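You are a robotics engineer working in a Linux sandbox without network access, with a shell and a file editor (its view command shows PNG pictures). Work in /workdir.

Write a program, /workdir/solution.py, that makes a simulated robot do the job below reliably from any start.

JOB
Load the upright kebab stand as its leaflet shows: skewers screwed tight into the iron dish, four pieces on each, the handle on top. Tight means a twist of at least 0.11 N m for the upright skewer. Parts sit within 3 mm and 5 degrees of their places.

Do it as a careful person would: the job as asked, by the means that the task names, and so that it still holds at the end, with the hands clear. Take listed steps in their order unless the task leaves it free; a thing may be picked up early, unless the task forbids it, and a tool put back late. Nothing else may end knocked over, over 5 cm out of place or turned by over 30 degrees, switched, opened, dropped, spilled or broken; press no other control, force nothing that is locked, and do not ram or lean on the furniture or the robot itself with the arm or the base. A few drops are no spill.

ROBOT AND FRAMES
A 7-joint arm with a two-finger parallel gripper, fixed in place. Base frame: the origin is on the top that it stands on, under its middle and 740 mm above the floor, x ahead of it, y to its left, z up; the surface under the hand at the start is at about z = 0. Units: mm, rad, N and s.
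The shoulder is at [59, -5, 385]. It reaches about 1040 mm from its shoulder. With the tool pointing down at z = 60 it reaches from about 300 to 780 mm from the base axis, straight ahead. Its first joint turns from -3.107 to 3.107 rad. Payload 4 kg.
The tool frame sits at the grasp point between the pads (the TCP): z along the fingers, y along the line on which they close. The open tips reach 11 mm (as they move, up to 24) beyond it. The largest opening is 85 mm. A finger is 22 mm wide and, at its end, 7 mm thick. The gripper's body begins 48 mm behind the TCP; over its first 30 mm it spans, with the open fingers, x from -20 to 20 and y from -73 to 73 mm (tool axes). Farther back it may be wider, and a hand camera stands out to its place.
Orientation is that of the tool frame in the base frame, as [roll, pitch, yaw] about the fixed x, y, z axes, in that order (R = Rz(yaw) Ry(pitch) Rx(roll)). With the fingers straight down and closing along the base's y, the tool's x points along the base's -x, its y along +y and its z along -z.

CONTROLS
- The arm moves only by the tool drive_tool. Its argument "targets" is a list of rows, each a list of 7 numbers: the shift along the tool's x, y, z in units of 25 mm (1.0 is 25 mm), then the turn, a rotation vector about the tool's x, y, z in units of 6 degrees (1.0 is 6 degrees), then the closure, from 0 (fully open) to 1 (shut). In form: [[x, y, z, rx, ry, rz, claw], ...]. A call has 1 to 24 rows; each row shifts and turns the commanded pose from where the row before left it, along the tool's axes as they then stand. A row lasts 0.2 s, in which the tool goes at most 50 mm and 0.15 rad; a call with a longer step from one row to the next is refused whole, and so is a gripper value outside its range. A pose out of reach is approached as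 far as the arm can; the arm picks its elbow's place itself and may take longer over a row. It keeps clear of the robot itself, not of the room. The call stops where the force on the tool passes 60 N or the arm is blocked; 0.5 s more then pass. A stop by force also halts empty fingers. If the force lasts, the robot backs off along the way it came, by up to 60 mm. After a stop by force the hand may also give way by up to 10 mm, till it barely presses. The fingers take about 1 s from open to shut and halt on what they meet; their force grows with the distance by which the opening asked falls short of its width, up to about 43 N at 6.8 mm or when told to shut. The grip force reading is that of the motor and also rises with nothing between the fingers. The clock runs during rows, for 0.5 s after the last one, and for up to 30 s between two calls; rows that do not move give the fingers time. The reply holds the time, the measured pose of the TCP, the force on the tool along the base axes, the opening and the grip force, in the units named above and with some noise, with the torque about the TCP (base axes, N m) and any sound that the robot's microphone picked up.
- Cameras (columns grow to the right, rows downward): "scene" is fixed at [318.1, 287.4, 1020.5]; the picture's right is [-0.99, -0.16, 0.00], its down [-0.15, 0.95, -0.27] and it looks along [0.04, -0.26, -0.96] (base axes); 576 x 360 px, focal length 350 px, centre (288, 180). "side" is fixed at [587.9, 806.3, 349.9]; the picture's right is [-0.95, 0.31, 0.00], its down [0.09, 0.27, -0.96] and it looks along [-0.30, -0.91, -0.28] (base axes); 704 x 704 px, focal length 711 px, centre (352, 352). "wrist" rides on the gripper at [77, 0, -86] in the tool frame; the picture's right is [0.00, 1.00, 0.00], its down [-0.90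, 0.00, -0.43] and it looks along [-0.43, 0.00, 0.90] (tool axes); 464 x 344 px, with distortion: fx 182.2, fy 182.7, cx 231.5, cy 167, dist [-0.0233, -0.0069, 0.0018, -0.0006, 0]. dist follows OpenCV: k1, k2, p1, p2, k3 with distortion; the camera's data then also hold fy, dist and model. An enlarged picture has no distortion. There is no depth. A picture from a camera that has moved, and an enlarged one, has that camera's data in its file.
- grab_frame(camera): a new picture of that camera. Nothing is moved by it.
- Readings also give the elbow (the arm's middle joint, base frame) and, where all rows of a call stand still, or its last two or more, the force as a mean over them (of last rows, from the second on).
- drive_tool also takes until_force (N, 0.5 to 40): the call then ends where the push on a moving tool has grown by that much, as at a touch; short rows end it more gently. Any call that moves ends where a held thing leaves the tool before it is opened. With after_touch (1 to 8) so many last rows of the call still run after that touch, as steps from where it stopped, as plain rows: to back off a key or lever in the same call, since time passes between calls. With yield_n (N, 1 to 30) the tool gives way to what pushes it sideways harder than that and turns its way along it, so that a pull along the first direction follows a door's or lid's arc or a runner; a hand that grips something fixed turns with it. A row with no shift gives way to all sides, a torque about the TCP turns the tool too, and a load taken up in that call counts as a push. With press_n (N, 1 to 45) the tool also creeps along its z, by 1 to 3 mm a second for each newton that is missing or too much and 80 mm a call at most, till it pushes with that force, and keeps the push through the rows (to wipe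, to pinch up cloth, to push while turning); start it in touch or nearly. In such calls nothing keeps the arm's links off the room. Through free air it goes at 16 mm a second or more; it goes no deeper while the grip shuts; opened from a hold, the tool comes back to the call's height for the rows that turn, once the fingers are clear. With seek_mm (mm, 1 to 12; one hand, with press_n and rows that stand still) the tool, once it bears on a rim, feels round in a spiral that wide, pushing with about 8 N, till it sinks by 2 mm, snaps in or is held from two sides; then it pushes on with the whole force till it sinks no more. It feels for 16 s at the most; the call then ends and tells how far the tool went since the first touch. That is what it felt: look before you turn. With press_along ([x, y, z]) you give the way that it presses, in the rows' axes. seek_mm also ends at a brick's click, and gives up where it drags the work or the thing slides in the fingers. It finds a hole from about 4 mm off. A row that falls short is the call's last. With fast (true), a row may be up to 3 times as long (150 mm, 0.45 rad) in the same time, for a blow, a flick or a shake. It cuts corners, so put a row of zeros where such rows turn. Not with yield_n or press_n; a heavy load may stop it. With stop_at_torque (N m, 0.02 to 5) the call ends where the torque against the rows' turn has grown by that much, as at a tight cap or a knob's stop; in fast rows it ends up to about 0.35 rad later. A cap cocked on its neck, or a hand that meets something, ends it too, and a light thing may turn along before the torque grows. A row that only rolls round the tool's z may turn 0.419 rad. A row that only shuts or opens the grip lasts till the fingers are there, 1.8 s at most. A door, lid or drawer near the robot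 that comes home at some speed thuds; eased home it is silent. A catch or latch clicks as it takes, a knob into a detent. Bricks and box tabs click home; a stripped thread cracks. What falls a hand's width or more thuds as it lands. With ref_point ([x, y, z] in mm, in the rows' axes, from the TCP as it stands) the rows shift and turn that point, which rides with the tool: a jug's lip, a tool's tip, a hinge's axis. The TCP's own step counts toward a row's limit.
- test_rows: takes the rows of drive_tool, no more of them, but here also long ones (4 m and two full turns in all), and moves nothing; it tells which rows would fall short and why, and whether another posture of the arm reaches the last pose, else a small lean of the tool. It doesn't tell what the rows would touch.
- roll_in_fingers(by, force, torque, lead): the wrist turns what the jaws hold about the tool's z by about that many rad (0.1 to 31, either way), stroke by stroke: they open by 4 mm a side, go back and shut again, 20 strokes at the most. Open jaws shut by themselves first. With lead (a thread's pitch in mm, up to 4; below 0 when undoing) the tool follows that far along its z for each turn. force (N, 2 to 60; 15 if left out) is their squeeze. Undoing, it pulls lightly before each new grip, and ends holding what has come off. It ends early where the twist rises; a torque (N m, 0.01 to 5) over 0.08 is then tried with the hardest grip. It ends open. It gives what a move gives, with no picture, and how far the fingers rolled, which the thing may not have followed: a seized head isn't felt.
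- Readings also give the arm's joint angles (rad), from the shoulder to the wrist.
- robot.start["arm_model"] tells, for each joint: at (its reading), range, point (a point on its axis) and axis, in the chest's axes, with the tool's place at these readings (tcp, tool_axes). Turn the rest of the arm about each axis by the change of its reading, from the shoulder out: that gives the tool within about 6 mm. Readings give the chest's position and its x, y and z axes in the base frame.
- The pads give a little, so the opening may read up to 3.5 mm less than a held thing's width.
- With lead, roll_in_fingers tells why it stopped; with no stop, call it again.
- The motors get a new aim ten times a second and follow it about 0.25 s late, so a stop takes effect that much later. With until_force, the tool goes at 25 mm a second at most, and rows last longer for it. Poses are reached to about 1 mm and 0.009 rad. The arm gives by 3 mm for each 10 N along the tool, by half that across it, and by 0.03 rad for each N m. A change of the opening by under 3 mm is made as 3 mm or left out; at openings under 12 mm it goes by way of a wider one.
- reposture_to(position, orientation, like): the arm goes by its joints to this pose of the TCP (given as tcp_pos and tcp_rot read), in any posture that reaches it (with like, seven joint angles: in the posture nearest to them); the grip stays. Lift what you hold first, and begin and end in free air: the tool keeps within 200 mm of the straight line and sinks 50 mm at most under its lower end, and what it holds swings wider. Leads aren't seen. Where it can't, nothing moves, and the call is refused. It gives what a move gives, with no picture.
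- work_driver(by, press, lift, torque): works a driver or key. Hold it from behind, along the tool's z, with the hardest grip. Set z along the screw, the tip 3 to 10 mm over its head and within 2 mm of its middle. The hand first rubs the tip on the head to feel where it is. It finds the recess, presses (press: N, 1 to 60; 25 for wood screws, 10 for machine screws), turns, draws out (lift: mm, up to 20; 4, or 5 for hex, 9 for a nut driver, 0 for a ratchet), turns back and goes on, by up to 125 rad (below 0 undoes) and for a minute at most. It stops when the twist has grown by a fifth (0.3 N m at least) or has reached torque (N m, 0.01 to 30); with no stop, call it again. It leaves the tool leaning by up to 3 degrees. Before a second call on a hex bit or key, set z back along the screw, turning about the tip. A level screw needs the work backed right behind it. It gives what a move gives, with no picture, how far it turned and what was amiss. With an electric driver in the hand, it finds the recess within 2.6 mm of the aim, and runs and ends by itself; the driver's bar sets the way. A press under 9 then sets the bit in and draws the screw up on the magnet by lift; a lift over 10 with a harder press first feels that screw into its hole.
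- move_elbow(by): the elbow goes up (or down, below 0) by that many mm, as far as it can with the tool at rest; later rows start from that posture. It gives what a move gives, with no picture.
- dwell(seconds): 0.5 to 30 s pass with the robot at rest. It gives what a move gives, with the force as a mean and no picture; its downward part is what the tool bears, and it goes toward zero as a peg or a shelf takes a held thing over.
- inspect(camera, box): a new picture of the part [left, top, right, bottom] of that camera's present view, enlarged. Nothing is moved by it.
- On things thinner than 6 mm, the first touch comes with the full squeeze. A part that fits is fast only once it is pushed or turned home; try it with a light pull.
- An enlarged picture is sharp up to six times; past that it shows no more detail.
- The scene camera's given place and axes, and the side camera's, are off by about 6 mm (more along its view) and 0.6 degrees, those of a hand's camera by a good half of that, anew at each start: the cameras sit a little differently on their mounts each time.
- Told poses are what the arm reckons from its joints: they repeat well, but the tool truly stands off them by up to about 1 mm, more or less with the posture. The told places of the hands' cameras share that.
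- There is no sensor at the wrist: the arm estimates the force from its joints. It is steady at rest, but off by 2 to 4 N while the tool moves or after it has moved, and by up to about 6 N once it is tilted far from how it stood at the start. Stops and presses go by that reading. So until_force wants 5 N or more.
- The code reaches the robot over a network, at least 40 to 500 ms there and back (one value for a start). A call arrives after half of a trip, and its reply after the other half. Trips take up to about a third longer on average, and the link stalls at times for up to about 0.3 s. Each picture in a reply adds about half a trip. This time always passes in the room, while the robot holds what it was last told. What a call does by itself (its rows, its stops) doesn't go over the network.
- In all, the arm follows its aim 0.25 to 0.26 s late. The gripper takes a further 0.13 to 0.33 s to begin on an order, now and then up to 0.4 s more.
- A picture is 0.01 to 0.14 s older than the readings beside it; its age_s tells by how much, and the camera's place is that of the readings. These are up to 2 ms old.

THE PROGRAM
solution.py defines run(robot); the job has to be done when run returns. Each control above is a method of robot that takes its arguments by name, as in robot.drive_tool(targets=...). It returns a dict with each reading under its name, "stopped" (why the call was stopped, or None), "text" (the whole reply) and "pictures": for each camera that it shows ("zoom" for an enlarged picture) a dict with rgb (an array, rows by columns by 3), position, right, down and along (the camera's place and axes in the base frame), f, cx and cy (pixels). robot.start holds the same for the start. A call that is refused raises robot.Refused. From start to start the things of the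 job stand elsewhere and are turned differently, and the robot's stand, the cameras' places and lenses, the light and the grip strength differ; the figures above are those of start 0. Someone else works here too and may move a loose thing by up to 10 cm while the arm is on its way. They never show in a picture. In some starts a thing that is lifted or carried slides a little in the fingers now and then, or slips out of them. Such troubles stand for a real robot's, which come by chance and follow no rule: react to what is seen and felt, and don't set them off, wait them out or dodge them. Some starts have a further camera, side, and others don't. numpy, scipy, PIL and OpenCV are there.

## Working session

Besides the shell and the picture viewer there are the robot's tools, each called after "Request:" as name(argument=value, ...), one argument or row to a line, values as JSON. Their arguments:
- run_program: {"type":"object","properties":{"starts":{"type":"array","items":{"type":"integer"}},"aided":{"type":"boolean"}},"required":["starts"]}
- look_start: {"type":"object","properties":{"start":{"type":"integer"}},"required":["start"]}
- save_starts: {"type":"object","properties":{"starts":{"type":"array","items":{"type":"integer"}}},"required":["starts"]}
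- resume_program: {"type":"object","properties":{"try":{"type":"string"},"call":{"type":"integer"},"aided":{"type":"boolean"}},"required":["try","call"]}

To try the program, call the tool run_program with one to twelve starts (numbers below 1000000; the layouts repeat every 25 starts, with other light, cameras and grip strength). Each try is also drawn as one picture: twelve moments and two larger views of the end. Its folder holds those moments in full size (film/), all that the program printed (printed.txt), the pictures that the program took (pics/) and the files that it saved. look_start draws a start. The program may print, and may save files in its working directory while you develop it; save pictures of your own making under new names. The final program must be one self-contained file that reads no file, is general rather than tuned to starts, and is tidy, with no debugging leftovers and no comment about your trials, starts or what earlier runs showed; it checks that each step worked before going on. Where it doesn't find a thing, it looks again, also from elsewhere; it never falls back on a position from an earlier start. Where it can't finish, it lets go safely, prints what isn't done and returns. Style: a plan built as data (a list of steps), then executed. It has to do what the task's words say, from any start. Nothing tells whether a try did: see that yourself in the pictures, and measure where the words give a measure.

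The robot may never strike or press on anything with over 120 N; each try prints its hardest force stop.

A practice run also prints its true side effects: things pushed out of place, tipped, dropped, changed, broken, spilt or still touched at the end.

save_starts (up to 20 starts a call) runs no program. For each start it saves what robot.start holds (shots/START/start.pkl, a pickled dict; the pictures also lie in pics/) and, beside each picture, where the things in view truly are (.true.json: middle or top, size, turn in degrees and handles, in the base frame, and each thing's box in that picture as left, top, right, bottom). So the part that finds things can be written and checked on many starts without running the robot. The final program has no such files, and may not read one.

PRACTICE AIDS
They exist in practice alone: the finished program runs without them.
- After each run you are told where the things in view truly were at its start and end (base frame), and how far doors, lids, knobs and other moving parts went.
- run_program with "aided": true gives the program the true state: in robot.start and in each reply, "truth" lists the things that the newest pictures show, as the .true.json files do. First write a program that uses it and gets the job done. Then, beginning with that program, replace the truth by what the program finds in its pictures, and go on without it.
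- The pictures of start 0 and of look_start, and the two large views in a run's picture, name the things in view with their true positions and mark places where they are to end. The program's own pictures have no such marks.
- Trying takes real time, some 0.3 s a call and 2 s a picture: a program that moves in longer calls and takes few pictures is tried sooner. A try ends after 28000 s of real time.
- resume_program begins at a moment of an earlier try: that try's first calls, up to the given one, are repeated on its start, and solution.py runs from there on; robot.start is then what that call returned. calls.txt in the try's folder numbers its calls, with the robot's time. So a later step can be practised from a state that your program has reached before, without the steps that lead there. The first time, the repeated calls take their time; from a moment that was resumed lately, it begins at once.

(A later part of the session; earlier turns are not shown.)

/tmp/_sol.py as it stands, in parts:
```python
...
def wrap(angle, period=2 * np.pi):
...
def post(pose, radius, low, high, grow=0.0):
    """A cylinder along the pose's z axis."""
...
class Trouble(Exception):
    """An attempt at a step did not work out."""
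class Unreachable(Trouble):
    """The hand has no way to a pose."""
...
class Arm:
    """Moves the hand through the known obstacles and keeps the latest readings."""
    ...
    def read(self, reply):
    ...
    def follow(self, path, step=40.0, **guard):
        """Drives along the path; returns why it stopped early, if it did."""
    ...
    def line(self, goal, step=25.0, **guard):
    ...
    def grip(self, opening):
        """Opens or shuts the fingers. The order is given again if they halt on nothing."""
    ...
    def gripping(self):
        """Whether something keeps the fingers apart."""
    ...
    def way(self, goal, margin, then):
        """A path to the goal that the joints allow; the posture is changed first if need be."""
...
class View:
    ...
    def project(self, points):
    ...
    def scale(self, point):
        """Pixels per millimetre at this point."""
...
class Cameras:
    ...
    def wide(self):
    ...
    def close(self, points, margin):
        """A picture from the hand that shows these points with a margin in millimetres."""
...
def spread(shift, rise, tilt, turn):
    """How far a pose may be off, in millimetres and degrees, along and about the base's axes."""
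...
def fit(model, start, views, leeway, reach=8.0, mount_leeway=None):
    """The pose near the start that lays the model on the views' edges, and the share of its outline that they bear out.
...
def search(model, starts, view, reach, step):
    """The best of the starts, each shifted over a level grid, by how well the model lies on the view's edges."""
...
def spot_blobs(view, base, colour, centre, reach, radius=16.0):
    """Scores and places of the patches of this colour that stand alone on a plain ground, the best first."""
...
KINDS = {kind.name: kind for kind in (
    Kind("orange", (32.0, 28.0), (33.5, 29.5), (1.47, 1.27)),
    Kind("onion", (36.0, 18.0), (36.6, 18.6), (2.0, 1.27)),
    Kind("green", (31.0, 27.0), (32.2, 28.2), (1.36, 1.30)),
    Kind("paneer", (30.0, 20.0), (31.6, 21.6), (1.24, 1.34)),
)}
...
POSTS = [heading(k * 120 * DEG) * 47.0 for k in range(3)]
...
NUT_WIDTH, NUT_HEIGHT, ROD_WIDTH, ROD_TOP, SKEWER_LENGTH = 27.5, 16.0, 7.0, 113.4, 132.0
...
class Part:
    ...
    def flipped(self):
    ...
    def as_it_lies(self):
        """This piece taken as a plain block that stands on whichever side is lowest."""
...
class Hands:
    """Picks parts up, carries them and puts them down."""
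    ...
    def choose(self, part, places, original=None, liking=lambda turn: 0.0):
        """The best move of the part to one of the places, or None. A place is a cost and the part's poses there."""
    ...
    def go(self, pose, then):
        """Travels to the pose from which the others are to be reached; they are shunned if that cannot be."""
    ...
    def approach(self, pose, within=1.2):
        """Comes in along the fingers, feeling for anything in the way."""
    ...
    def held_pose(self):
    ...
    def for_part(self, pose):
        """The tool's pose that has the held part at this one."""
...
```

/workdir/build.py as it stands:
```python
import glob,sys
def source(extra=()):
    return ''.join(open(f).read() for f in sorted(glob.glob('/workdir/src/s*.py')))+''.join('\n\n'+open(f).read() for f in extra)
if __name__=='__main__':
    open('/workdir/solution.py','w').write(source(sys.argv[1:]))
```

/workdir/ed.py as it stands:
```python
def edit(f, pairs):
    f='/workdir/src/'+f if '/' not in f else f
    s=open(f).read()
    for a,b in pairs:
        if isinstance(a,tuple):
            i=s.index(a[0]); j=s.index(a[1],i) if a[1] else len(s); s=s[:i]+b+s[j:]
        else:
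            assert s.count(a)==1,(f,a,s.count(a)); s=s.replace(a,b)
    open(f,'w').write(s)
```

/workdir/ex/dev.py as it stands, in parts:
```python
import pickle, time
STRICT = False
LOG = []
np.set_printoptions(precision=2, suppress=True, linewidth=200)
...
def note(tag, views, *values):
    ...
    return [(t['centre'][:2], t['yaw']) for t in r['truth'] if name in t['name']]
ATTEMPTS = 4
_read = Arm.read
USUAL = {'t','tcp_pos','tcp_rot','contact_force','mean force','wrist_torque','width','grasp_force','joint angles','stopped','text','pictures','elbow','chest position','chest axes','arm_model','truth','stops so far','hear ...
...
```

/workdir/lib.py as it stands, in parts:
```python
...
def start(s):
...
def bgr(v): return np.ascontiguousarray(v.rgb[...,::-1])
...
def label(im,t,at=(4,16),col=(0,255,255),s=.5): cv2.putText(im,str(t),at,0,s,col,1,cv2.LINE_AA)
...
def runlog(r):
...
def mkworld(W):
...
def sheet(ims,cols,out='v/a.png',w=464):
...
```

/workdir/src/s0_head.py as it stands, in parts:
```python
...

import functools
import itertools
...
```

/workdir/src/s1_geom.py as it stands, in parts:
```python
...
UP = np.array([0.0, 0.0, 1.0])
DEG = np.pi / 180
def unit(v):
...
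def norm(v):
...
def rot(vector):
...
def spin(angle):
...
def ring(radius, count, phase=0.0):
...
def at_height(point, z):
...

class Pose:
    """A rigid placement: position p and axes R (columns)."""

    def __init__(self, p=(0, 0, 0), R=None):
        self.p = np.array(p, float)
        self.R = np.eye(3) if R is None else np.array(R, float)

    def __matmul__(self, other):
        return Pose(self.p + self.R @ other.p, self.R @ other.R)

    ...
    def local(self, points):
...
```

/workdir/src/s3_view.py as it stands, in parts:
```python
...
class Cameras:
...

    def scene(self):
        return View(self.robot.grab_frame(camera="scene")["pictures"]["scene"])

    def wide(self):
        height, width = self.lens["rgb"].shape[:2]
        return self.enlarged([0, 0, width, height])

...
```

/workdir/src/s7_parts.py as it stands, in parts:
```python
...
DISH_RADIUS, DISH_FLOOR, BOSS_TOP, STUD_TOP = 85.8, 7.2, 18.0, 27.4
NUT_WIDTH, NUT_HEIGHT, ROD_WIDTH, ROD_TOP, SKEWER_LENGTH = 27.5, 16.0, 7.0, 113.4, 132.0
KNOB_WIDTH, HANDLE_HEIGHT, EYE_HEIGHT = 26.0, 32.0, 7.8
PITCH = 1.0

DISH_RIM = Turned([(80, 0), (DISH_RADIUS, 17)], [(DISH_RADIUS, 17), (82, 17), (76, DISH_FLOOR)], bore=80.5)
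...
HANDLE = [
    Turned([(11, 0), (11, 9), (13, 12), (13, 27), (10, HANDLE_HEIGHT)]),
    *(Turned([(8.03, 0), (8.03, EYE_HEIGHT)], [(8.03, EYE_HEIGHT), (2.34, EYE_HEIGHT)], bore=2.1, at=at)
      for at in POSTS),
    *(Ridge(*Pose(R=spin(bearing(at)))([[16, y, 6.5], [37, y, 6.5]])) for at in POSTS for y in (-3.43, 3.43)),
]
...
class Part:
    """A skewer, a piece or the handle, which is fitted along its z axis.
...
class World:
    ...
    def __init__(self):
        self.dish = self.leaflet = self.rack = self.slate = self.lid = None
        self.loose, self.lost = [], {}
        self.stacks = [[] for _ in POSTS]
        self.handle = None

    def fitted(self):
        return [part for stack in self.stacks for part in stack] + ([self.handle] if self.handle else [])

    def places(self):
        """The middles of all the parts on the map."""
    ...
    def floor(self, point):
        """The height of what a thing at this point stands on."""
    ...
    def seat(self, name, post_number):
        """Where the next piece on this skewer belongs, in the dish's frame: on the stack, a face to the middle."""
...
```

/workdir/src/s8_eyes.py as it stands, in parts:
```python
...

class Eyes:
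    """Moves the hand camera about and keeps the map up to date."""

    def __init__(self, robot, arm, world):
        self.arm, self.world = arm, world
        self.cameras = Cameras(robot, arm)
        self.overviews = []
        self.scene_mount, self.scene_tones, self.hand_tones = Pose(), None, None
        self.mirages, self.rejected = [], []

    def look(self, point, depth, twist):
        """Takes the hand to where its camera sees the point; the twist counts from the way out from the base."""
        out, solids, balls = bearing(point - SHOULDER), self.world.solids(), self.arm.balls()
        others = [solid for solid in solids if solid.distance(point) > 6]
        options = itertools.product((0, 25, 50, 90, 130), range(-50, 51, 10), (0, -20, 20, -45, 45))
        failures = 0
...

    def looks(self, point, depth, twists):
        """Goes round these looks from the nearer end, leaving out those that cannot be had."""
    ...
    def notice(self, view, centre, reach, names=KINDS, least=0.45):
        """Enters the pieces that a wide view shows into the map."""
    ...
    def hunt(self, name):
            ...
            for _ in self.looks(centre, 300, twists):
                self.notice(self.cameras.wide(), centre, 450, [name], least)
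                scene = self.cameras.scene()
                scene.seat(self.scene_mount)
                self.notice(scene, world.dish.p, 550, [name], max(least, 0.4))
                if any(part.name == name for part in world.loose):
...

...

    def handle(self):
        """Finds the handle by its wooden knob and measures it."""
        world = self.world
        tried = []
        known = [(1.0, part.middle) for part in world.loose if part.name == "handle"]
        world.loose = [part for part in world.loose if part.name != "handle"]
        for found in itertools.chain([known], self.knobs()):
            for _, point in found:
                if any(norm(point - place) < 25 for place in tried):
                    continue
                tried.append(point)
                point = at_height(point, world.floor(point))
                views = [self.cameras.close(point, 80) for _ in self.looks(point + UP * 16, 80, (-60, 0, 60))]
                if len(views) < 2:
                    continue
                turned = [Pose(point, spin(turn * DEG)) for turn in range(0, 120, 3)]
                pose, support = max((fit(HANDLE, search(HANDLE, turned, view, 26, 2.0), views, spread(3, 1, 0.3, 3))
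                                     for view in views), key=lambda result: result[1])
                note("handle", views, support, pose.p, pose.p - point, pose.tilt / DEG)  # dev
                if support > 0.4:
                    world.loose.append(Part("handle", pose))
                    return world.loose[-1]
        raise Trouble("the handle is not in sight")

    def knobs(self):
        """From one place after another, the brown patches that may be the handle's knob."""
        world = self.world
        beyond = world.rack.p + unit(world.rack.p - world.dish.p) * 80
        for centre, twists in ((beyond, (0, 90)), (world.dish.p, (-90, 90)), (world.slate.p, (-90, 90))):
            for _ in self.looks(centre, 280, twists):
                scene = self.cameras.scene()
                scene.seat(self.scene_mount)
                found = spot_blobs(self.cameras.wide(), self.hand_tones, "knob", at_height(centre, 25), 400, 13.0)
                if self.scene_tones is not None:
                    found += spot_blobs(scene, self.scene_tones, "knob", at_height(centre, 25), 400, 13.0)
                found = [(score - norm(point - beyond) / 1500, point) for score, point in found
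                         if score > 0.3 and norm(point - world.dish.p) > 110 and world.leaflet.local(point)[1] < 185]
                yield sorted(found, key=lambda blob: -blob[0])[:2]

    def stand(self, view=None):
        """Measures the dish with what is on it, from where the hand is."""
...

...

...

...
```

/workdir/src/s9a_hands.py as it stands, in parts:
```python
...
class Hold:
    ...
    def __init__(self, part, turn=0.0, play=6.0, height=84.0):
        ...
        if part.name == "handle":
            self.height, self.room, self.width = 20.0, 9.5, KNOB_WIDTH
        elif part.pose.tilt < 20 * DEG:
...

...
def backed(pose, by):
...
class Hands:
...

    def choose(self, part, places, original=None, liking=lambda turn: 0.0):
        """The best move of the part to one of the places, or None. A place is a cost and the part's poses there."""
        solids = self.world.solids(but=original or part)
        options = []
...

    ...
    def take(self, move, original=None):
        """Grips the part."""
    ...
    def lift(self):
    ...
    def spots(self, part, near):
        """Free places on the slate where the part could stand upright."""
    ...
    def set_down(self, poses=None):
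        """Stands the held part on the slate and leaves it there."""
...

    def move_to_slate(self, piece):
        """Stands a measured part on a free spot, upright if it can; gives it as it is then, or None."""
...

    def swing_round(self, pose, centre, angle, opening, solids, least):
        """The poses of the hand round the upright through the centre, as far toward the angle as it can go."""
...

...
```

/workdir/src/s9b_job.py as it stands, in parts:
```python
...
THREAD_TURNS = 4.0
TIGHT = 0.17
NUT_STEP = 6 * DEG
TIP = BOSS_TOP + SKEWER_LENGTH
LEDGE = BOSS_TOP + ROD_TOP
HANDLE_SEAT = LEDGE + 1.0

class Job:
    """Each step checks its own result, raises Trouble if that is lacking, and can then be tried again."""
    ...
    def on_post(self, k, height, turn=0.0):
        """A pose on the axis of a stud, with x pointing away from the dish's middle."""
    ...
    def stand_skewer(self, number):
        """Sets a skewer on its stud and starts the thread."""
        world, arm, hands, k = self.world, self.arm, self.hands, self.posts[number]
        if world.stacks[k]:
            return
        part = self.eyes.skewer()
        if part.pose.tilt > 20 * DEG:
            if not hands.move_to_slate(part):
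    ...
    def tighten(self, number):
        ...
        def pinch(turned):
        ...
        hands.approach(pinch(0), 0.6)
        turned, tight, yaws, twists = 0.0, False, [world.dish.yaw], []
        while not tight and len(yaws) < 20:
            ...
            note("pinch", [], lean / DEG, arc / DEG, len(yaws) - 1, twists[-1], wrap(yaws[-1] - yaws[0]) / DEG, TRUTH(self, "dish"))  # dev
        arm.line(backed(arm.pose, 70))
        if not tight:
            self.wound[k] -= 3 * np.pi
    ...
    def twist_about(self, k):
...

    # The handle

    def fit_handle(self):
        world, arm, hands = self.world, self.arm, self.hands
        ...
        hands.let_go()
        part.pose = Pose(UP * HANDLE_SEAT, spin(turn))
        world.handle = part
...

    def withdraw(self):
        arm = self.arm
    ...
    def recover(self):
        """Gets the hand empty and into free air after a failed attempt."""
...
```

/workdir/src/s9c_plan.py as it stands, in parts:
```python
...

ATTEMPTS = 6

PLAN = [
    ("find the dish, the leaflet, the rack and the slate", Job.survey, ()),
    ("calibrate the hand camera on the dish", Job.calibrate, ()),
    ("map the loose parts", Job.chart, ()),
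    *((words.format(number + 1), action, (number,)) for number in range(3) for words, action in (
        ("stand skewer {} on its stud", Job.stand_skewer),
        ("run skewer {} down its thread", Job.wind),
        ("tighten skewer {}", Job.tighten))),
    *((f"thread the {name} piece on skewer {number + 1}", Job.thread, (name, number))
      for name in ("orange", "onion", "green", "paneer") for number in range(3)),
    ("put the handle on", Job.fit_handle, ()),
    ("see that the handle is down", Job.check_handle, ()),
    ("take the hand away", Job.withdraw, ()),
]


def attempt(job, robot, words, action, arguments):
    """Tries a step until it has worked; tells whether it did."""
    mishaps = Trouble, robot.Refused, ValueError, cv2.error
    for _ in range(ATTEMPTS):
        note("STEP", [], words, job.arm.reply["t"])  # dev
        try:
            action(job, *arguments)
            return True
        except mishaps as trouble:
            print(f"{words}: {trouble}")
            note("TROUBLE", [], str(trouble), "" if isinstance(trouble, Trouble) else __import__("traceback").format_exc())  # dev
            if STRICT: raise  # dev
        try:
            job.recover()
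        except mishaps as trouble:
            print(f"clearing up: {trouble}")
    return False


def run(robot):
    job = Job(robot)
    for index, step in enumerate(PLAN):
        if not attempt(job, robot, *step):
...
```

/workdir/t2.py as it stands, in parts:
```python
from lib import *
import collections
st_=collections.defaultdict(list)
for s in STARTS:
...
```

View /workdir/v/a.png

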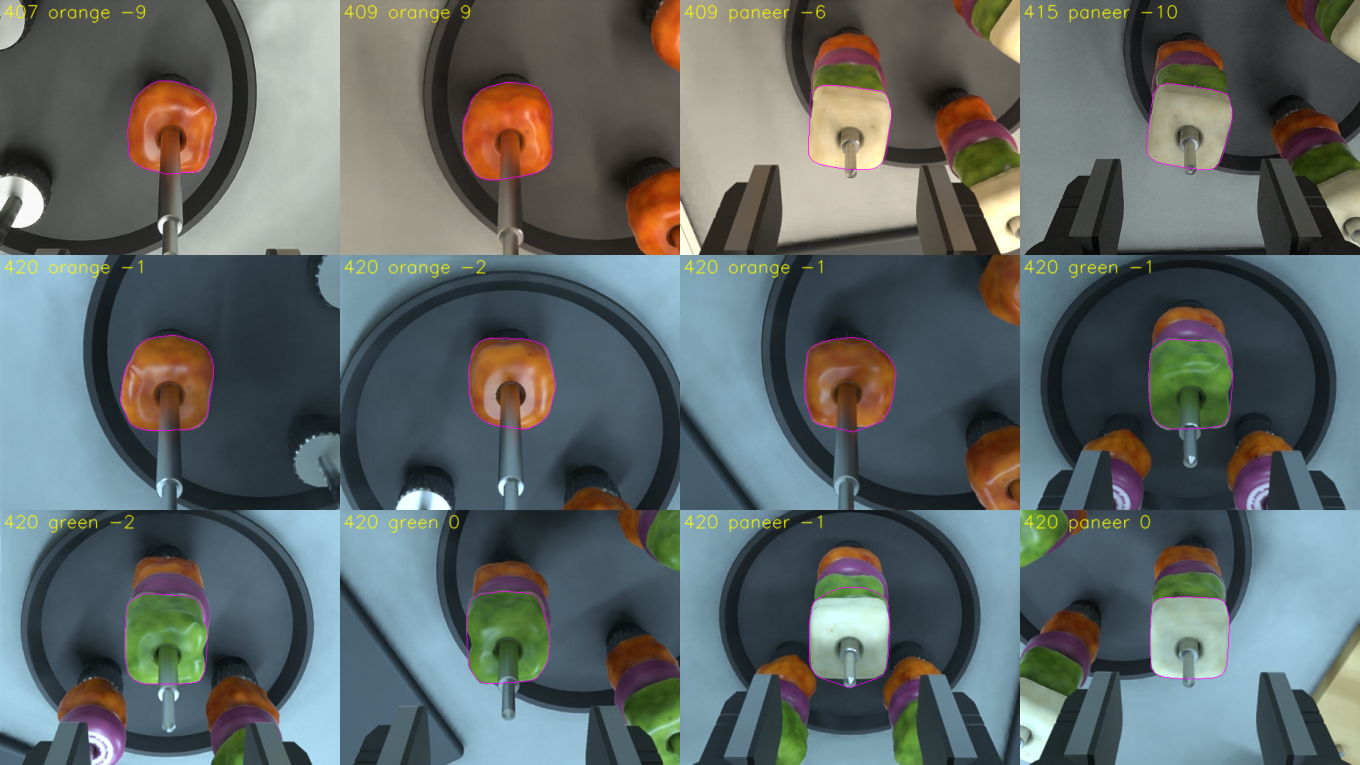

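```bash
cd /workdir && for s in 409 415; do echo == $s; grep "STEP thread the paneer" -A9 runs/025_start$s/log.txt | grep -E "piece p|choose|take|release|TROUBLE|slip|thread \[|felt" | cut -c1-130 | head -24; done; cat > t24.py <<'E'
from lib import *
ims=[]
for s,name in ((409,'paneer'),(415,'paneer'),(407,'orange'),(409,'orange')):
    L=runlog(f'025_start{s}')
    for e in L['log']:
        if e['tag']=='slip' and e['values'][0]==name:
            v=e['views'][1]; p=v.hand(e['values'][3][0][0]); c=v.project(p); r=int(32*v.scale(p))
            im=cv2.getRectSubPix(bgr(v),(2*r*4//3,2*r),tuple(c.tolist())); im=cv2.resize(im,(400,300),interpolation=cv2.INTER_CUBIC); label(im,f'{s} {name}'); ims.append(im)
sheet(ims,3,w=360)
E
python t24.py
```

```text
== 409
182 piece paneer [990, 1010, 980] 0.10 0.88 [ 655.74 -181.99    9.72] 1.50
183 choose paneer (53, -18, np.float64(42.0)) 
184 take paneer 28.90 7.80 [-0.64 -0.05 -1.15]
186 slip paneer [ 0.   -0.25  0.  ] 0.96 
187 thread [0. 0. 0.] False 108.94 [0.8 0.6 1.9] 28.90
188 release 1.94
191 piece paneer [990, 958, 978] 0.06 0.87 [ 515.24 -425.52    9.51] 3.35
192 choose paneer (8, 0, np.float64(42.0)) 
193 take paneer 28.90 7.30 [-0.07 -0.46 -0.34]
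195 slip paneer [-0.25  0.25 -0.  ] 0.95 
196 thread [0. 0. 0.] False 110.51 [ 1.7 -1.5  2.1] 28.90
197 release 0.91
200 piece paneer [985, 987, 957] 0.05 0.89 [ 382.38 -378.44    9.22] 1.50
201 choose paneer (7, 0, np.float64(42.0)) 
202 take paneer 28.90 7.10 [ 0.55  0.08 -0.24]
204 slip paneer [0.   0.25 0.  ] 0.95 
205 thread [0. 0. 0.] False 109.13 [0.5 0.6 2.2] 28.90
206 release 2.13
== 415
175 piece paneer [1049, 1036, 825] 0.09 0.81 [560.48 -63.28  13.82] 42.03
176 choose paneer (33, 36, np.float64(42.0)) 
177 take paneer 28.90 7.50 [-0.54  0.4   0.52]
178 piece paneer [972, 979, 990] 0.03 0.84 [543.85  21.32  21.21] 1.50
179 choose paneer (18, -12, np.float64(42.0)) 
180 take paneer 28.90 7.40 [-0.52 -0.2   0.01]
182 slip paneer [0.   0.25 0.  ] 0.85 
183 thread [0. 0. 0.] False 110.31 [-0.9  1.9  1.7] 28.90
187 piece paneer [968, 974, 957] 0.07 0.87 [467.6  274.22   9.04] 3.35
188 choose paneer (11, 0, np.float64(42.0)) 
189 take paneer 28.30 7.10 [ 0.22 -0.49 -0.01]
191 slip paneer [-0.25  0.25  0.  ] 0.86 
192 thread [0. 0. 0.] False 107.81 [-1.   2.1 -0.2] 28.30
193 release 0.81
196 piece paneer [975, 986, 961] 0.08 0.94 [ 374.28 -200.19    9.45] 2.12
197 choose paneer (7, 0, np.float64(42.0)) 
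198 take paneer 28.30 7.00 [0.69 0.01 0.79]
200 slip paneer [ 0.25  0.25 -0.  ] 0.84 
201 thread [0. 0. 0.] False 110.08 [-0.8  2.9  0.2] 28.30
202 release 1.18
```

View /workdir/v/a.png

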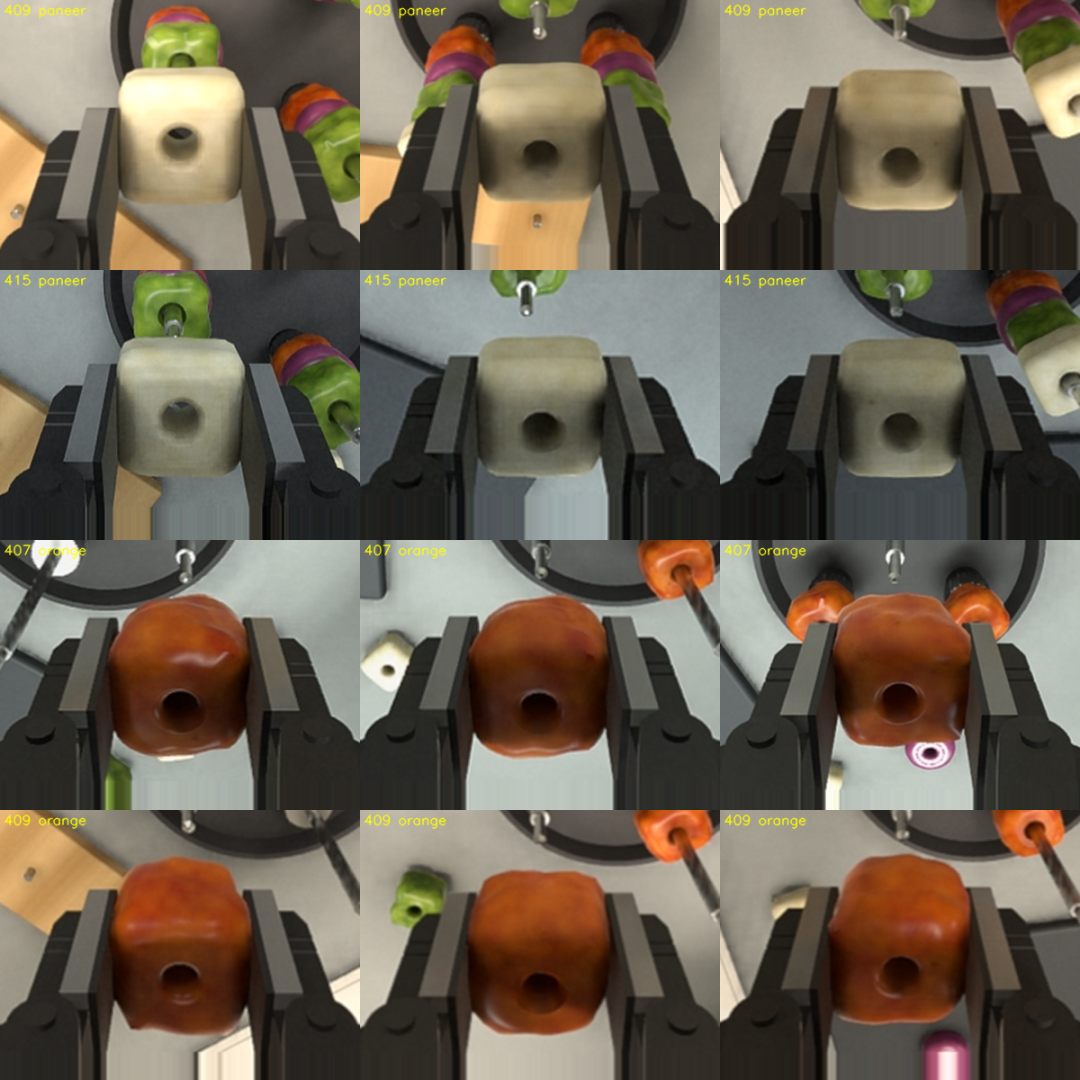

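```bash
cd /workdir && python - <<'E'
import re,t22
for s in t22.D:
    T=open(f'runs/025_start{s}/log.txt').read().split('STEP ')
    out=[]
    for b in T:
        if b.startswith('tighten'):
            P=[l.split() for l in b.splitlines() if ' pinch ' in l]
            out.append(f"{len(P)}:"+','.join(p[5][1:] if p[5][0]=='0' else p[5] for p in P[-3:])+f" d{float(P[-1][6]):.1f}")
    leans=[(b.split()[2][:2],int(re.findall(r'choose \w+ \(\d+, (-?\d+)',b)[-1])) for b in T if b.startswith('thread') and 'TROUBLE' not in b]
    print(s,' | '.join(out),[l for l in leans if l[1] and l[0]!='on'])
E
grep -h -E "STOP|EXTRA" runs/025_*/log.txt | cut -d' ' -f2- | cut -c1-110 | sort | uniq -c | sort -rn | head; grep -B3 -A12 "TROUBLE" runs/025_start403/log.txt | cut -c1-140 | head -70
```

```text
403 6:.13,.37,.37 d-2.4 | 8:.14,.39,.32 d-2.9 | 3:-0.02,.31,.18 d-0.7 [('or', -18)]
405 3:.11,.23,.21 d-1.1 | 4:.09,.26,.39 d-2.3 | 5:.20,.12,.25 d-0.9 [('or', 6), ('gr', 6), ('gr', 6), ('pa', 6), ('pa', 24)]
407 2:.32,.17 d-0.3 | 4:.11,.54,.35 d-1.7 | 4:.08,.43,.50 d-7.0 [('gr', -6)]
409 4:.15,.04,.53 d-2.6 | 3:.14,.28,.24 d-1.0 | 8:.10,.26,.49 d-3.9 [('pa', -18)]
414 4:.15,.20,.42 d-4.1 | 3:.21,.11,.31 d-0.5 | 4:.25,.08,.23 d-0.1 [('or', -18)]
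415 2:.24,.25 d-0.2 | 4:.16,.29,.37 d-1.6 | 3:-0.09,.27,.20 d0.0 [('or', -12), ('gr', -12), ('gr', 6), ('pa', -12)]
417 4:.09,.01,.35 d-2.7 | 4:.11,.31,.28 d-0.5 | 3:.22,.17,.18 d0.0 [('pa', -18)]
418 5:.13,.43,.36 d-6.6 | 6:.17,.29,.30 d-2.2 | 5:.19,.05,.50 d-0.2 [('gr', -12), ('pa', -36)]
419 3:.09,.31,.34 d-0.2 | 3:.24,.13,.25 d-1.2 | 9:.04,.36,.37 d-0.9 [('or', 6), ('gr', 6), ('pa', 6)]
420 5:.13,.33,.35 d-4.2 | 4:.17,.44,.27 d-0.7 | 4:.15,.16,.50 d-2.4 [('gr', 6)]
423 3:.07,.24,.17 d-0.3 | 3:.01,.18,.26 d-0.4 | 3:.14,.21,.24 d0.1 []
424 5:.24,.08,.38 d-3.0 | 4:.28,.10,.34 d-0.5 | 8:.16,.39,.43 d-5.0 []
      1 STOP stopped in row 6: the held thing left the tool; the commanded pose is now the measured one
      1 STOP stopped in row 4: the held thing left the tool; the commanded pose is now the measured one
      1 STOP stopped in row 10: the held thing left the tool; the commanded pose is now the measured one
      1 EXTRA {} ['heard: thud']
124 choose onion (5, 0, np.float64(48.0)) 
125 take onion 34.90 4.60 [0.23 0.28 0.14]
126 STOP stopped in row 6: the held thing left the tool; the commanded pose is now the measured one
127 TROUBLE the part has slipped out of the fingers 
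128 STEP thread the onion piece on skewer 1 970.60
129 piece onion [1020, 1175, 1080] 0.06 0.93 [278.95 597.32  14.11] 26.94
130 choose onion (15, -18, np.float64(48.0)) 
131 take onion 35.30 5.30 [ 0.49 -0.01 -1.05]
132 piece onion [1101, 1109, 1119] 0.11 0.91 [395.31 449.14  20.73] 1.50
133 choose onion (5, 0, np.float64(48.0)) 
134 take onion 35.30 4.60 [ 0.58 -0.15 -0.4 ]
135 EXTRA {} ['heard: thud']
136 STOP stopped in row 10: the held thing left the tool; the commanded pose is now the measured one
137 TROUBLE the part has slipped out of the fingers 
138 STEP thread the onion piece on skewer 1 1067.20
139 height onion 0.00 0.00
140 height onion 0.00 0.00
141 height onion 0.00 0.00
142 piece onion [1103, 1107, 1110] 0.06 0.93 [279.62 472.53  20.91] 0.00
143 choose onion (5, 0, np.float64(48.0)) 
144 take onion 34.90 4.60 [-0.67  0.04  0.18]
145 stand 0.88 [ 0.06 -1.1   0.11] 0.38
146 slip onion [0. 0. 0.] 0.92 
147 thread [0. 0. 0.] False 111.05 [-0.3  0.7  2.5] 34.90
148 release 15.25
149 height onion 1076.23 0.96
--
211 take paneer 29.20 5.20 [-0.17 -0.24  0.35]
212 stand 0.83 [-0.8  -0.31 -0.06] -0.20
213 slip paneer [ 2.75 -0.25 -0.01] 0.88 
214 TROUBLE the paneer piece has shifted in the fingers 
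215 STEP thread the paneer piece on skewer 2 1666.60
216 height paneer 0.00 0.00
217 height paneer 350.22 10.77
218 height paneer 0.00 0.00
219 piece paneer [987, 1001, 995] 0.03 0.83 [295.78 400.06  21.82] 2.12
220 choose paneer (6, 0, np.float64(42.0)) 
221 take paneer 29.20 4.90 [-0.76 -0.06 -0.03]
222 stand 0.91 [ 0.32  0.43 -0.24] -0.03
223 slip paneer [-0.25  0.25  0.  ] 0.94 
224 thread [0. 0. 0.] False 109.70 [ 0.  -1.2  5.5] 28.80
225 release 0.90
226 height paneer 1065.99 1.22
```

```bash
cd /workdir && python - <<'E'
from ed import edit
edit('s1_geom.py',[("""class Pose:
    \"\"\"A rigid placement""","""def meeting(origins, directions):
    \"\"\"The point that is nearest to all these lines.\"\"\"
    across = np.eye(3) - np.einsum("ki,kj->kij", directions, directions)
    return np.linalg.solve(across.sum(0), np.einsum("kij,kj->i", across, origins))


class Pose:
    \"\"\"A rigid placement""")])
edit('s7_parts.py',[("KNOB_WIDTH, HANDLE_HEIGHT, EYE_HEIGHT = 26.0, 32.0, 7.8\nPITCH = 1.0\n",
"""KNOB_WIDTH, KNOB_MIDDLE, HANDLE_HEIGHT, EYE_HEIGHT = 26.0, 20.0, 32.0, 7.8
PITCH = 1.0
TIP = BOSS_TOP + SKEWER_LENGTH
LEDGE = BOSS_TOP + ROD_TOP
"""),("""        self.handle = None

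    def fitted(self):
        return [part for stack in self.stacks for part in stack] + ([self.handle] if self.handle else [])
""","""
    def fitted(self):
        return [part for stack in self.stacks for part in stack]
""")])
edit('s9a_hands.py',[("self.height, self.room, self.width = 20.0, 9.5, KNOB_WIDTH","self.height, self.room, self.width = KNOB_MIDDLE, 9.5, KNOB_WIDTH")])
edit('s8_eyes.py',[("""class Eyes:
""","""def spot_knob(views, base, near):
    \"\"\"The middle of the handle's knob, if two of the views agree on a brown patch near this point.\"\"\"
    lines = [[(score, view.pose.p, unit(point - view.pose.p))
              for score, point in spot_blobs(view, base, "knob", near, 130, KNOB_WIDTH / 2)[:3]] for view in views]
    best = (0.0, None)
    for pair in (pair for two in itertools.combinations(lines, 2) for pair in itertools.product(*two)):
        scores, origins, directions = map(np.array, zip(*pair))
        point = meeting(origins, directions)
        if norm(np.cross(point - origins, directions)) < 4 and point[2] > 8 and norm(point - near) < 130:
            best = max(best, (scores.sum(), point), key=lambda found: found[0])
    return best[1]


def handle_pose(views, foot, knob):
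    \"\"\"The handle's pose and support: level near the foot, or else leaning any way about its knob.\"\"\"
    turns = [spin(turn * DEG) for turn in range(0, 120, 4)]
    level = [Pose(foot, turn) for turn in turns]
    fits = [fit(HANDLE, search(HANDLE, level, view, 26, 2.0), views, spread(3, 1, 0.3, 3)) for view in views]
    if knob is not None and max(support for _, support in fits) < 0.75:
        leans = [rot(way) for way in [0 * UP, *ring(11 * DEG, 6), *ring(22 * DEG, 12), *ring(33 * DEG, 16)]]
        leaning = [Pose(knob, lean @ turn) @ Pose(-UP * KNOB_MIDDLE) for lean in leans for turn in turns]
        fits += [fit(HANDLE, search(HANDLE, leaning, view, 4, 2.0), views, spread(3, 3, 5, 3), 12) for view in views]
    return max(fits, key=lambda result: result[1])


class Eyes:
"""),
(("    def handle(self):","    def stand(self, view=None):"),'''    def handle(self):
        """Finds the handle by its wooden knob and measures it."""
        world, tried = self.world, []
        known = [part.pose.p for part in world.loose if part.name == "handle"]
        if "handle" in world.lost:
            known += [world.dish.p + UP * LEDGE, world.lost["handle"]]
        world.loose = [part for part in world.loose if part.name != "handle"]
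        for foot in itertools.chain(known, self.knobs()):
            if all(norm(foot - place) > 25 for place in tried):
                tried.append(foot)
                pose = self.measure_handle(foot)
                if pose:
                    world.loose.append(Part("handle", pose))
                    return world.loose[-1]
        raise Trouble("the handle is not in sight")

    def measure_handle(self, foot):
        """The pose of the handle near this point, or None. If its knob shows elsewhere, the camera goes there."""
        for _ in range(2):
            views = [self.cameras.close(foot, 80) for _ in self.looks(foot + UP * KNOB_MIDDLE, 80, (-60, 0, 60))]
            if len(views) < 2:
                break
            knob = spot_knob(views, self.hand_tones, foot + UP * KNOB_MIDDLE)
            pose, support = handle_pose(views, foot, knob)
            note("handle", views, support, pose.p, pose.p - foot, pose.tilt / DEG, knob)  # dev
            if support > 0.5:
                return pose
            if knob is None or norm(knob - UP * KNOB_MIDDLE - foot) < 20:
                break
            foot = knob - UP * KNOB_MIDDLE
        return None

    def knobs(self):
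        """From one place after another, the points under brown patches that may be the handle's knob."""
        world = self.world
        beyond = world.rack.p + unit(world.rack.p - world.dish.p) * 80
        for centre, twists in ((beyond, (0, 90)), (world.dish.p, (-90, 90)), (world.slate.p, (-90, 90))):
            for _ in self.looks(centre, 280, twists):
                found = [(norm(point - beyond) / 1500 - score, point)
                         for view, base in ((self.cameras.wide(), self.hand_tones), (self.scene(), self.scene_tones))
                         if base is not None
                         for score, point in spot_blobs(view, base, "knob", at_height(centre, 25), 400, KNOB_WIDTH / 2)
                         if score > 0.3 and norm(point - world.dish.p) > 90 and world.leaflet.local(point)[1] < 185]
                for _, point in sorted(found, key=lambda blob: blob[0])[:2]:
                    yield at_height(point, world.floor(point))

    def handle_is_at(self, seat):
        views = [self.cameras.close(seat.p, 70) for _ in self.looks(seat.p + UP * KNOB_MIDDLE, 80, (-60, 60))]
        pose, support = fit(HANDLE, seat, views, spread(2, 4, 3, 2), 12)
        note("handle on", views, support, seat.local(pose.p), pose.tilt / DEG)  # dev
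        return support > 0.35 and abs(pose.p[2] - seat.p[2]) < 2 and pose.tilt < 2.5 * DEG

'''),
("""                self.notice(self.cameras.wide(), centre, 450, [name], least)
                scene = self.cameras.scene()
                scene.seat(self.scene_mount)
                self.notice(scene, world.dish.p""","""                self.notice(self.cameras.wide(), centre, 450, [name], least)
                self.notice(self.scene(), world.dish.p"""),
("""        scene = self.cameras.scene()
        scene.seat(self.scene_mount)
        for seen in filter(None, (spot_dish(view) for view in (self.cameras.wide(), scene))):""",
"""        for seen in filter(None, map(spot_dish, (self.cameras.wide(), self.scene()))):"""),
("""    def look(self, point, depth, twist):""","""    def scene(self):
        view = self.cameras.scene()
        view.seat(self.scene_mount)
        return view

    def look(self, point, depth, twist):"""),
])
edit('s9b_job.py',[("""TIP = BOSS_TOP + SKEWER_LENGTH
LEDGE = BOSS_TOP + ROD_TOP
""",""),
(("        part.pose = Pose(UP * HANDLE_SEAT, spin(turn))","    def withdraw"),'''        part.pose = world.dish @ Pose(UP * HANDLE_SEAT, spin(turn))
        world.loose.append(part)
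        arm.line(backed(arm.pose, 50))
        if not self.eyes.handle_is_at(part.pose):
            raise Trouble("the handle is not down on the skewers")

''')])
edit('s9c_plan.py',[("""    ("see that the handle is down", Job.check_handle, ()),
""","")])
E
grep -h "handle" runs/025_*/log.txt | grep -v "STEP\|choose\|take" | cut -d' ' -f2- | cut -c1-90 | sort | awk 'NR%2==0' ; cat > t25.py <<'E'
from lib import *
for r,idx in (('024_start307',(5,12,13,15)),('024_start309',(12,)),('024_start315',(12,14,22)),('025_start403',None),('025_start405',None),('025_start420',None),('025_start423',None)):
    L=runlog(r)
    for i,e in enumerate(L['log']):
        if (idx and i in idx) or (not idx and e['tag'] in('handle','handle on')):
            foot=e['values'][1]-e['values'][2] if e['tag']=='handle' else Pose(*L['world']['dish']).p+UP*LEDGE+[30,-20,0]
            t=time.time(); knob=spot_knob(e['views'],L['tones'],foot+UP*20); pose,s=handle_pose(e['views'],foot,knob)
            print(r,i,e['tag'],'was %.2f'%e['values'][0],'now %.2f'%s,pose.p,'tilt %.1f'%(pose.tilt/DEG),None if knob is None else pose.local(knob),'%.1fs'%(time.time()-t))
E
python t25.py
```

```text
handle 0.90 [ -39.73 -279.03    0.47] [-1.5  -0.21  0.47] 0.03
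handle 0.93 [-118.15 -400.49    0.29] [-0.57  0.5   0.29] 0.10
handle 0.94 [ -64.28 -494.75    0.08] [2.29 1.98 0.08] 0.07
handle 0.94 [350.3  -95.96   0.23] [2.91 2.97 0.23] 0.11
handle 0.95 [ -81.9  -316.39    0.5 ] [-1.91 -0.39  0.5 ] 0.04
handle 0.97 [-146.33 -408.77    0.27] [-0.83  0.19  0.27] 0.11
handle on 0.78 [0.13 0.79 0.49] 0.15
handle on 0.80 [ 0.61 -0.24 -0.29] 0.25
handle on 0.83 [ 0.34 -0.37  0.19] 0.17
handle on 0.84 [-0.13 -0.58 -0.05] 0.40
handle on 0.85 [-0.23  0.44  0.15] 0.09
handle on 0.88 [0.03 0.36 0.14] 0.10
held handle 0.81 [ 0.06  0.01 -0.11] [ 0.08 -0.19 -0.03]
held handle 0.84 [ 0.35  0.1  -0.03] [ 0.1  -0.02  0.3 ]
held handle 0.86 [ 0.06  0.12 -0.16] [-0.31 -0.01 -0.03]
held handle 0.86 [-0.09  0.1  -0.01] [-0.11 -0.11 -0.01]
held handle 0.88 [ 0.2  -0.07 -0.15] [-0.24 -0.16 -0.03]
held handle 0.92 [-0.16 -0.    0.19] [-0.34 -0.07  0.04]
024_start307 5 handle was 0.89 now 0.89 [  16.81 -201.4     0.69] tilt 0.0 [-0.97 -0.42 25.7 ] 1.3s
024_start307 12 handle was 0.37 now 0.85 [  61.09 -209.96   10.52] tilt 10.4 [ 0.72  0.23 21.55] 16.0s
024_start307 13 handle was 0.15 now 0.18 [ 142.62 -376.82   -4.04] tilt 26.1 [-2.45 -3.43 20.62] 11.5s
024_start307 15 handle was 0.40 now 0.85 [  60.61 -209.98   10.59] tilt 10.4 [-0.01 -0.21 23.41] 15.9s
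024_start309 12 handle was 0.96 now 0.96 [ -22.83 -287.77    0.3 ] tilt 0.1 [-0.43  0.15 25.46] 1.2s
024_start315 12 handle was 0.15 now 0.16 [ -76.   -254.2   115.76] tilt 31.7 [-3.61  3.94 22.58] 12.5s
024_start315 14 handle was 0.17 now 0.20 [ 217.94 -279.32   47.71] tilt 34.4 [ 7.9   2.08 20.98] 15.3s
024_start315 22 handle was 0.19 now 0.19 [ 501.61 -246.06   91.77] tilt 31.1 [-4.48 -4.42 21.56] 13.6s
025_start403 237 handle was 0.94 now 0.94 [350.3  -95.96   0.23] tilt 0.1 [ 0.44 -0.17 24.03] 1.3s
025_start403 244 handle on was 0.84 now 0.83 [324.95 228.83 132.65] tilt 0.3 [ 0.72  0.22 23.67] 11.6s
025_start405 208 handle was 0.94 now 0.94 [ -80.58 -300.42    0.58] tilt 0.1 [-0.36 -0.77 26.54] 1.3s
025_start405 215 handle on was 0.81 now 0.81 [ 225.42 -213.2   132.73] tilt 0.1 [ 0.73 -0.05 21.76] 11.7s
025_start420 200 handle was 0.90 now 0.90 [ -39.73 -279.03    0.47] tilt 0.0 [-0.47 -0.63 25.24] 1.4s
025_start420 207 handle on was 0.78 now 0.78 [ 290.77 -231.58  132.89] tilt 0.2 [-0.74  0.7  21.98] 12.8s
025_start423 210 handle was 0.97 now 0.97 [-146.33 -408.77    0.27] tilt 0.1 [ 1.29 -1.   23.08] 1.4s
025_start423 217 handle on was 0.85 now 0.85 [ 227.4  -243.46  132.71] tilt 0.2 [ 0.59 -0.2  26.82] 11.9s
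```

```bash
cd /workdir && python - <<'E'
from ed import edit
edit('s8_eyes.py',[("""        fits += [fit(HANDLE, search(HANDLE, leaning, view, 4, 2.0), views, spread(3, 3, 5, 3), 12) for view in views]
""","""        fits += [fit(HANDLE, search(HANDLE, leaning, view, 4, 2.0), views, spread(3, 3, 5, 3), 12)
                 for view in views[:2]]
""")])
edit('s9b_job.py',[("TIGHT = 0.17\nNUT_STEP = 6 * DEG\n","TIGHT = 0.22\n"),
(("        turned, tight, yaws, twists = 0.0","        arm.line(backed(arm.pose, 70))\n        if not tight"),'''        turned, tight, yaws, twists = 0.0, False, [world.dish.yaw], [0.0, 0.0]
        while not tight and len(yaws) < 20:
            step = (4 if max(twists[-2:]) > TIGHT else 6) * DEG
            if turned + step > arc:
                arm.follow([pinch(angle) for angle in np.linspace(turned, 0, 8)])
                turned = 0.0
            arm.grip(0.0)
            if not NUT_WIDTH - 3.6 < arm.opening < NUT_WIDTH + 3:
                raise Trouble("the nut is not between the fingers")
            arm.follow([pinch(turned + share * step) for share in (0.5, 1.0)], 2.0)
            turned += step
            held = self.twist_about(k)
            arm.grip(opening)
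            twists.append(held - self.twist_about(k))
            self.eyes.stand()
            yaws.append(world.dish.yaw)
            dish_follows = wrap(yaws[-2] - yaws[-1]) > 1.2 * DEG and wrap(yaws[0] - yaws[-1]) > 2 * DEG
            tight = dish_follows or np.mean(twists[-3:]) >= TIGHT
            note("pinch", [], lean / DEG, arc / DEG, len(yaws) - 1, twists[-1], wrap(yaws[-1] - yaws[0]) / DEG)  # dev
'''),
("""    # The handle

""",'''    def square(self, number):
        """Pinches the topmost cube where it lies, since it may have spun on the skewer as it was let go."""
        world, arm, hands = self.world, self.arm, self.hands
        cube = world.stacks[self.posts[number]][-1]
        seat = world.dish @ cube.pose
        move = hands.choose(Part(cube.name, seat), [(0.0, [seat])], cube)
        if move is None:
            raise Unreachable("the fingers cannot get round it")
        arm.grip(move.hold.open)
        hands.go(backed(seat @ move.grasp, 70), [seat @ move.grasp])
        self.eyes.stand()
        hands.approach(world.dish @ cube.pose @ move.grasp, 0.8)
        arm.grip(move.hold.shut)
        true = arm.gripping() and arm.opening < move.hold.width + 0.5
        note("square", [], cube.name, arm.opening, arm.squeeze, arm.force)  # dev
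        arm.grip(move.hold.open)
        arm.line(backed(arm.pose, 70), 12.0)
        if not true:
            raise Trouble("it does not lie flat between the fingers")

    # The handle

''')])
edit('s9c_plan.py',[(("ATTEMPTS = 6",None),'''ATTEMPTS = 6
LEAFLET_ORDER = ("orange", "onion", "green", "paneer")

# The job cannot go on past a vital step that has failed.
Step = collections.namedtuple("Step", "words action arguments vital", defaults=((), True))


def make_plan():
    plan = [
        Step("find the dish, the leaflet, the rack and the slate", Job.survey),
        Step("calibrate the hand camera on the dish", Job.calibrate),
        Step("map the loose parts", Job.chart),
    ]
    for number in range(len(POSTS)):
        plan += [
            Step(f"stand skewer {number + 1} on its stud", Job.stand_skewer, (number,)),
            Step(f"run skewer {number + 1} down its thread", Job.wind, (number,)),
            Step(f"tighten skewer {number + 1}", Job.tighten, (number,)),
        ]
    for name, number in itertools.product(LEAFLET_ORDER, range(len(POSTS))):
        plan.append(Step(f"thread the {name} piece on skewer {number + 1}", Job.thread, (name, number)))
        if KINDS[name].square:
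            plan.append(Step(f"square the {name} piece on skewer {number + 1}", Job.square, (number,), vital=False))
    return plan + [Step("put the handle on", Job.fit_handle), Step("take the hand away", Job.withdraw)]


def attempt(job, robot, step):
    """Tries a step until it has worked; tells whether it did."""
    mishaps = Trouble, robot.Refused, ValueError, cv2.error
    for _ in range(ATTEMPTS):
        note("STEP", [], step.words, job.arm.reply["t"])  # dev
        try:
            step.action(job, *step.arguments)
            return True
        except mishaps as trouble:
            print(f"{step.words}: {trouble}")
            note("TROUBLE", [], str(trouble), "" if isinstance(trouble, Trouble) else __import__("traceback").format_exc())  # dev
        try:
            job.recover()
        except mishaps as trouble:
            print(f"clearing up: {trouble}")
    return False


def run(robot):
    job, plan, undone = Job(robot), make_plan(), []
    for index, step in enumerate(plan):
        if not attempt(job, robot, step):
            undone += plan[index:] if step.vital else [step]
            if step.vital:
                break
    print("Not done: " + "; ".join(step.words for step in undone) if undone else "The kebab stand is loaded.")
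''')])
edit('s0_head.py',[("import functools","import collections\nimport functools")])
edit('ex/dev.py',[("STRICT = False\n",""),("ATTEMPTS = 4\n","")])
E
cat > ex/butter.py <<'E'
_bring = Hands.bring
RNG = []
DROPS = []
def _dropping(self, poses):
    arm, world = self.arm, self.world
    if not RNG: RNG.append(np.random.default_rng(int(abs(arm.robot.start['tcp_pos'][0] * 10) + arm.reply['t'] * 10)))
    rng = RNG[0]
    to_stand = norm((poses[0].p - world.dish.p)[:2]) < 60
    chance = 0.3 if self.part.kind else 0.6 if self.part.name == 'handle' else 0.1
    if to_stand and rng.random() < chance and DROPS.count(self.part.name) < 2:
        path = arm.way(self.for_part(poses[0]), 20.0, [])
        arm.follow(path[:max(1, len(path) - int(rng.integers(0, min(len(path), 8))))])
        DROPS.append(self.part.name)
        note('DROP', [], self.part.name, self.held_pose().p, world.dish.local(self.held_pose().p))
        asked = arm.asked
        arm.grip(arm.opening + 10); arm.read(arm.robot.dwell(seconds=2)); arm.grip(asked)
        t = arm.robot.grab_frame(camera='scene').get('truth', [])
        note('truth', [], [world.dish.local(x['centre']).round().tolist() for x in t if self.part.name in x['name']].__repr__())
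        raise Trouble('x')
    return _bring(self, poses)
Hands.bring = _dropping
E
cat > t26.py <<'E'
from lib import *
note=lambda *a:print(a[0],a[2:4])
for s in (403,405,407,415,417,418,423):
    L=runlog(f'025_start{s}')
    seen=set()
    for e in L['log']:
        if e['tag']=='choose' and e['values'][0]=='onion' and 'o' not in seen:
            seen.add('o'); w=mkworld(e['values'][2][0])
            class A: 
                opening=44; load=None; balls=Arm.balls
            h=Hands(A(),w,None)
            for k in range(3):
                cube=w.stacks[k][-1]; seat=w.dish@cube.pose; t=time.time(); h.choose(Part(cube.name,seat),[(0.,[seat])],cube)
E
sed -i '2a WORLD=lambda w:0' t26.py; python t26.py | tr '\n' ' '; python build.py ex/dev.py ex/butter.py
```

```text
Traceback (most recent call last):
  File "/workdir/t26.py", line 14, in <module>
    cube=w.stacks[k][-1]; seat=w.dish@cube.pose; t=time.time(); h.choose(Part(cube.name,seat),[(0.,[seat])],cube)
                                                                ~~~~~~~~^^^^^^^^^^^^^^^^^^^^^^^^^^^^^^^^^^^^^^^^^
  File "/tmp/_sol.py", line 1816, in choose
    note("choose", [], part.name, best and (round(best.cost), round(angle_between(best.grasp.axis, -UP) / DEG * np.sign(-best.grasp.R[2, 0])), best.hold.open).__repr__(), (WORLD(self.world), ))  # dev
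    ^^^^
NameError: name 'note' is not defined. Did you mean: 'None'?
```

```bash
cd /workdir && sed -i '2,3d' t26.py && sed -i '1a import lib\nlib.note=lambda *a:print(a[3],end=" ");lib.WORLD=lambda w:0' t26.py && python t26.py; echo; python build.py ex/dev.py ex/butter.py; grep -c "def square" solution.py
```

```text
(25, -24, np.float64(44.0)) (27, -24, np.float64(44.0)) (29, 24, np.float64(44.0)) (30, 24, np.float64(44.0)) (29, 24, np.float64(44.0)) (29, 24, np.float64(44.0)) (25, -24, np.float64(44.0)) (29, 24, np.float64(44.0)) (27, -24, np.float64(44.0)) (30, 24, np.float64(44.0)) (29, 24, np.float64(44.0)) (29, 24, np.float64(44.0)) (30, 24, np.float64(44.0)) (29, 24, np.float64(44.0)) (29, 24, np.float64(44.0)) (27, -24, np.float64(44.0)) (29, 24, np.float64(44.0)) (25, -24, np.float64(44.0)) (30, 24, np.float64(44.0)) (29, 24, np.float64(44.0)) (29, 24, np.float64(44.0)) 
1
```

```bash
cd /workdir && python - <<'E'
from ed import edit
edit('s9a_hands.py',[("def choose(self, part, places, original=None, liking=lambda turn: 0.0):","def choose(self, part, places, solids=None, liking=lambda turn: 0.0):"),
("solids = self.world.solids(but=original or part)","solids = solids or self.world.solids(but=part)"),
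(("    def move_to_slate(self, piece):","    def swing_round"),'''    def move_to_slate(self, part):
        """Stands a measured part on a free spot, upright if it can; gives it as it is then, or None."""
        guises = [(0, part)]
        if part.kind and part.pose.tilt > 50 * DEG:
            guises += [(30, part.flipped()), (150, part.as_it_lies())]
        best, solids = (np.inf, None), self.world.solids(but=part)
        for cost, guise in guises:
            move = self.choose(guise, self.spots(guise, part.pose.p), solids) if cost + 45 < best[0] else None
            if move and cost + move.cost < best[0]:
                best = (cost + move.cost, move)
        if best[1] is None:
            return None
        self.take(best[1], part)
        self.lift()
        return self.set_down(best[1].poses)

''')])
edit('s9b_job.py',[("""        world, arm, hands = self.world, self.arm, self.hands
        cube = world.stacks[self.posts[number]][-1]
        seat = world.dish @ cube.pose
        move = hands.choose(Part(cube.name, seat), [(0.0, [seat])], cube)
""","""        world, arm, hands, k = self.world, self.arm, self.hands, self.posts[number]
        cube = world.stacks[k][-1]
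        seat, rod = world.dish @ cube.pose, post(self.on_post(k, 0), ROD_WIDTH / 2, 0, TIP, 3.0)
        move = hands.choose(Part(cube.name, seat), [(0.0, [seat])], world.solids(but=cube) + [rod])
""")])
E
sed -i 's/\[(0.,\[seat\])\],cube)/[(0.,[seat])],w.solids(but=cube)+[post(w.dish@Pose(POSTS[k]),3.5,0,TIP,3.)])/' t26.py; python t26.py | sed 's/, np.float64//g'; python build.py ex/dev.py ex/butter.py
```

```text
(25, -24(44.0)) (27, -24(44.0)) (45, 24(44.0)) (37, 30(44.0)) (45, 24(44.0)) (37, 30(44.0)) (25, -24(44.0)) (45, 24(44.0)) (27, -24(44.0)) (37, 30(44.0)) (45, 24(44.0)) (36, 30(44.0)) (37, 30(44.0)) (45, 24(44.0)) (36, 30(44.0)) (27, -24(44.0)) (45, 24(44.0)) (25, -24(44.0)) (37, 30(44.0)) (45, 24(44.0)) (37, 30(44.0)) 
```

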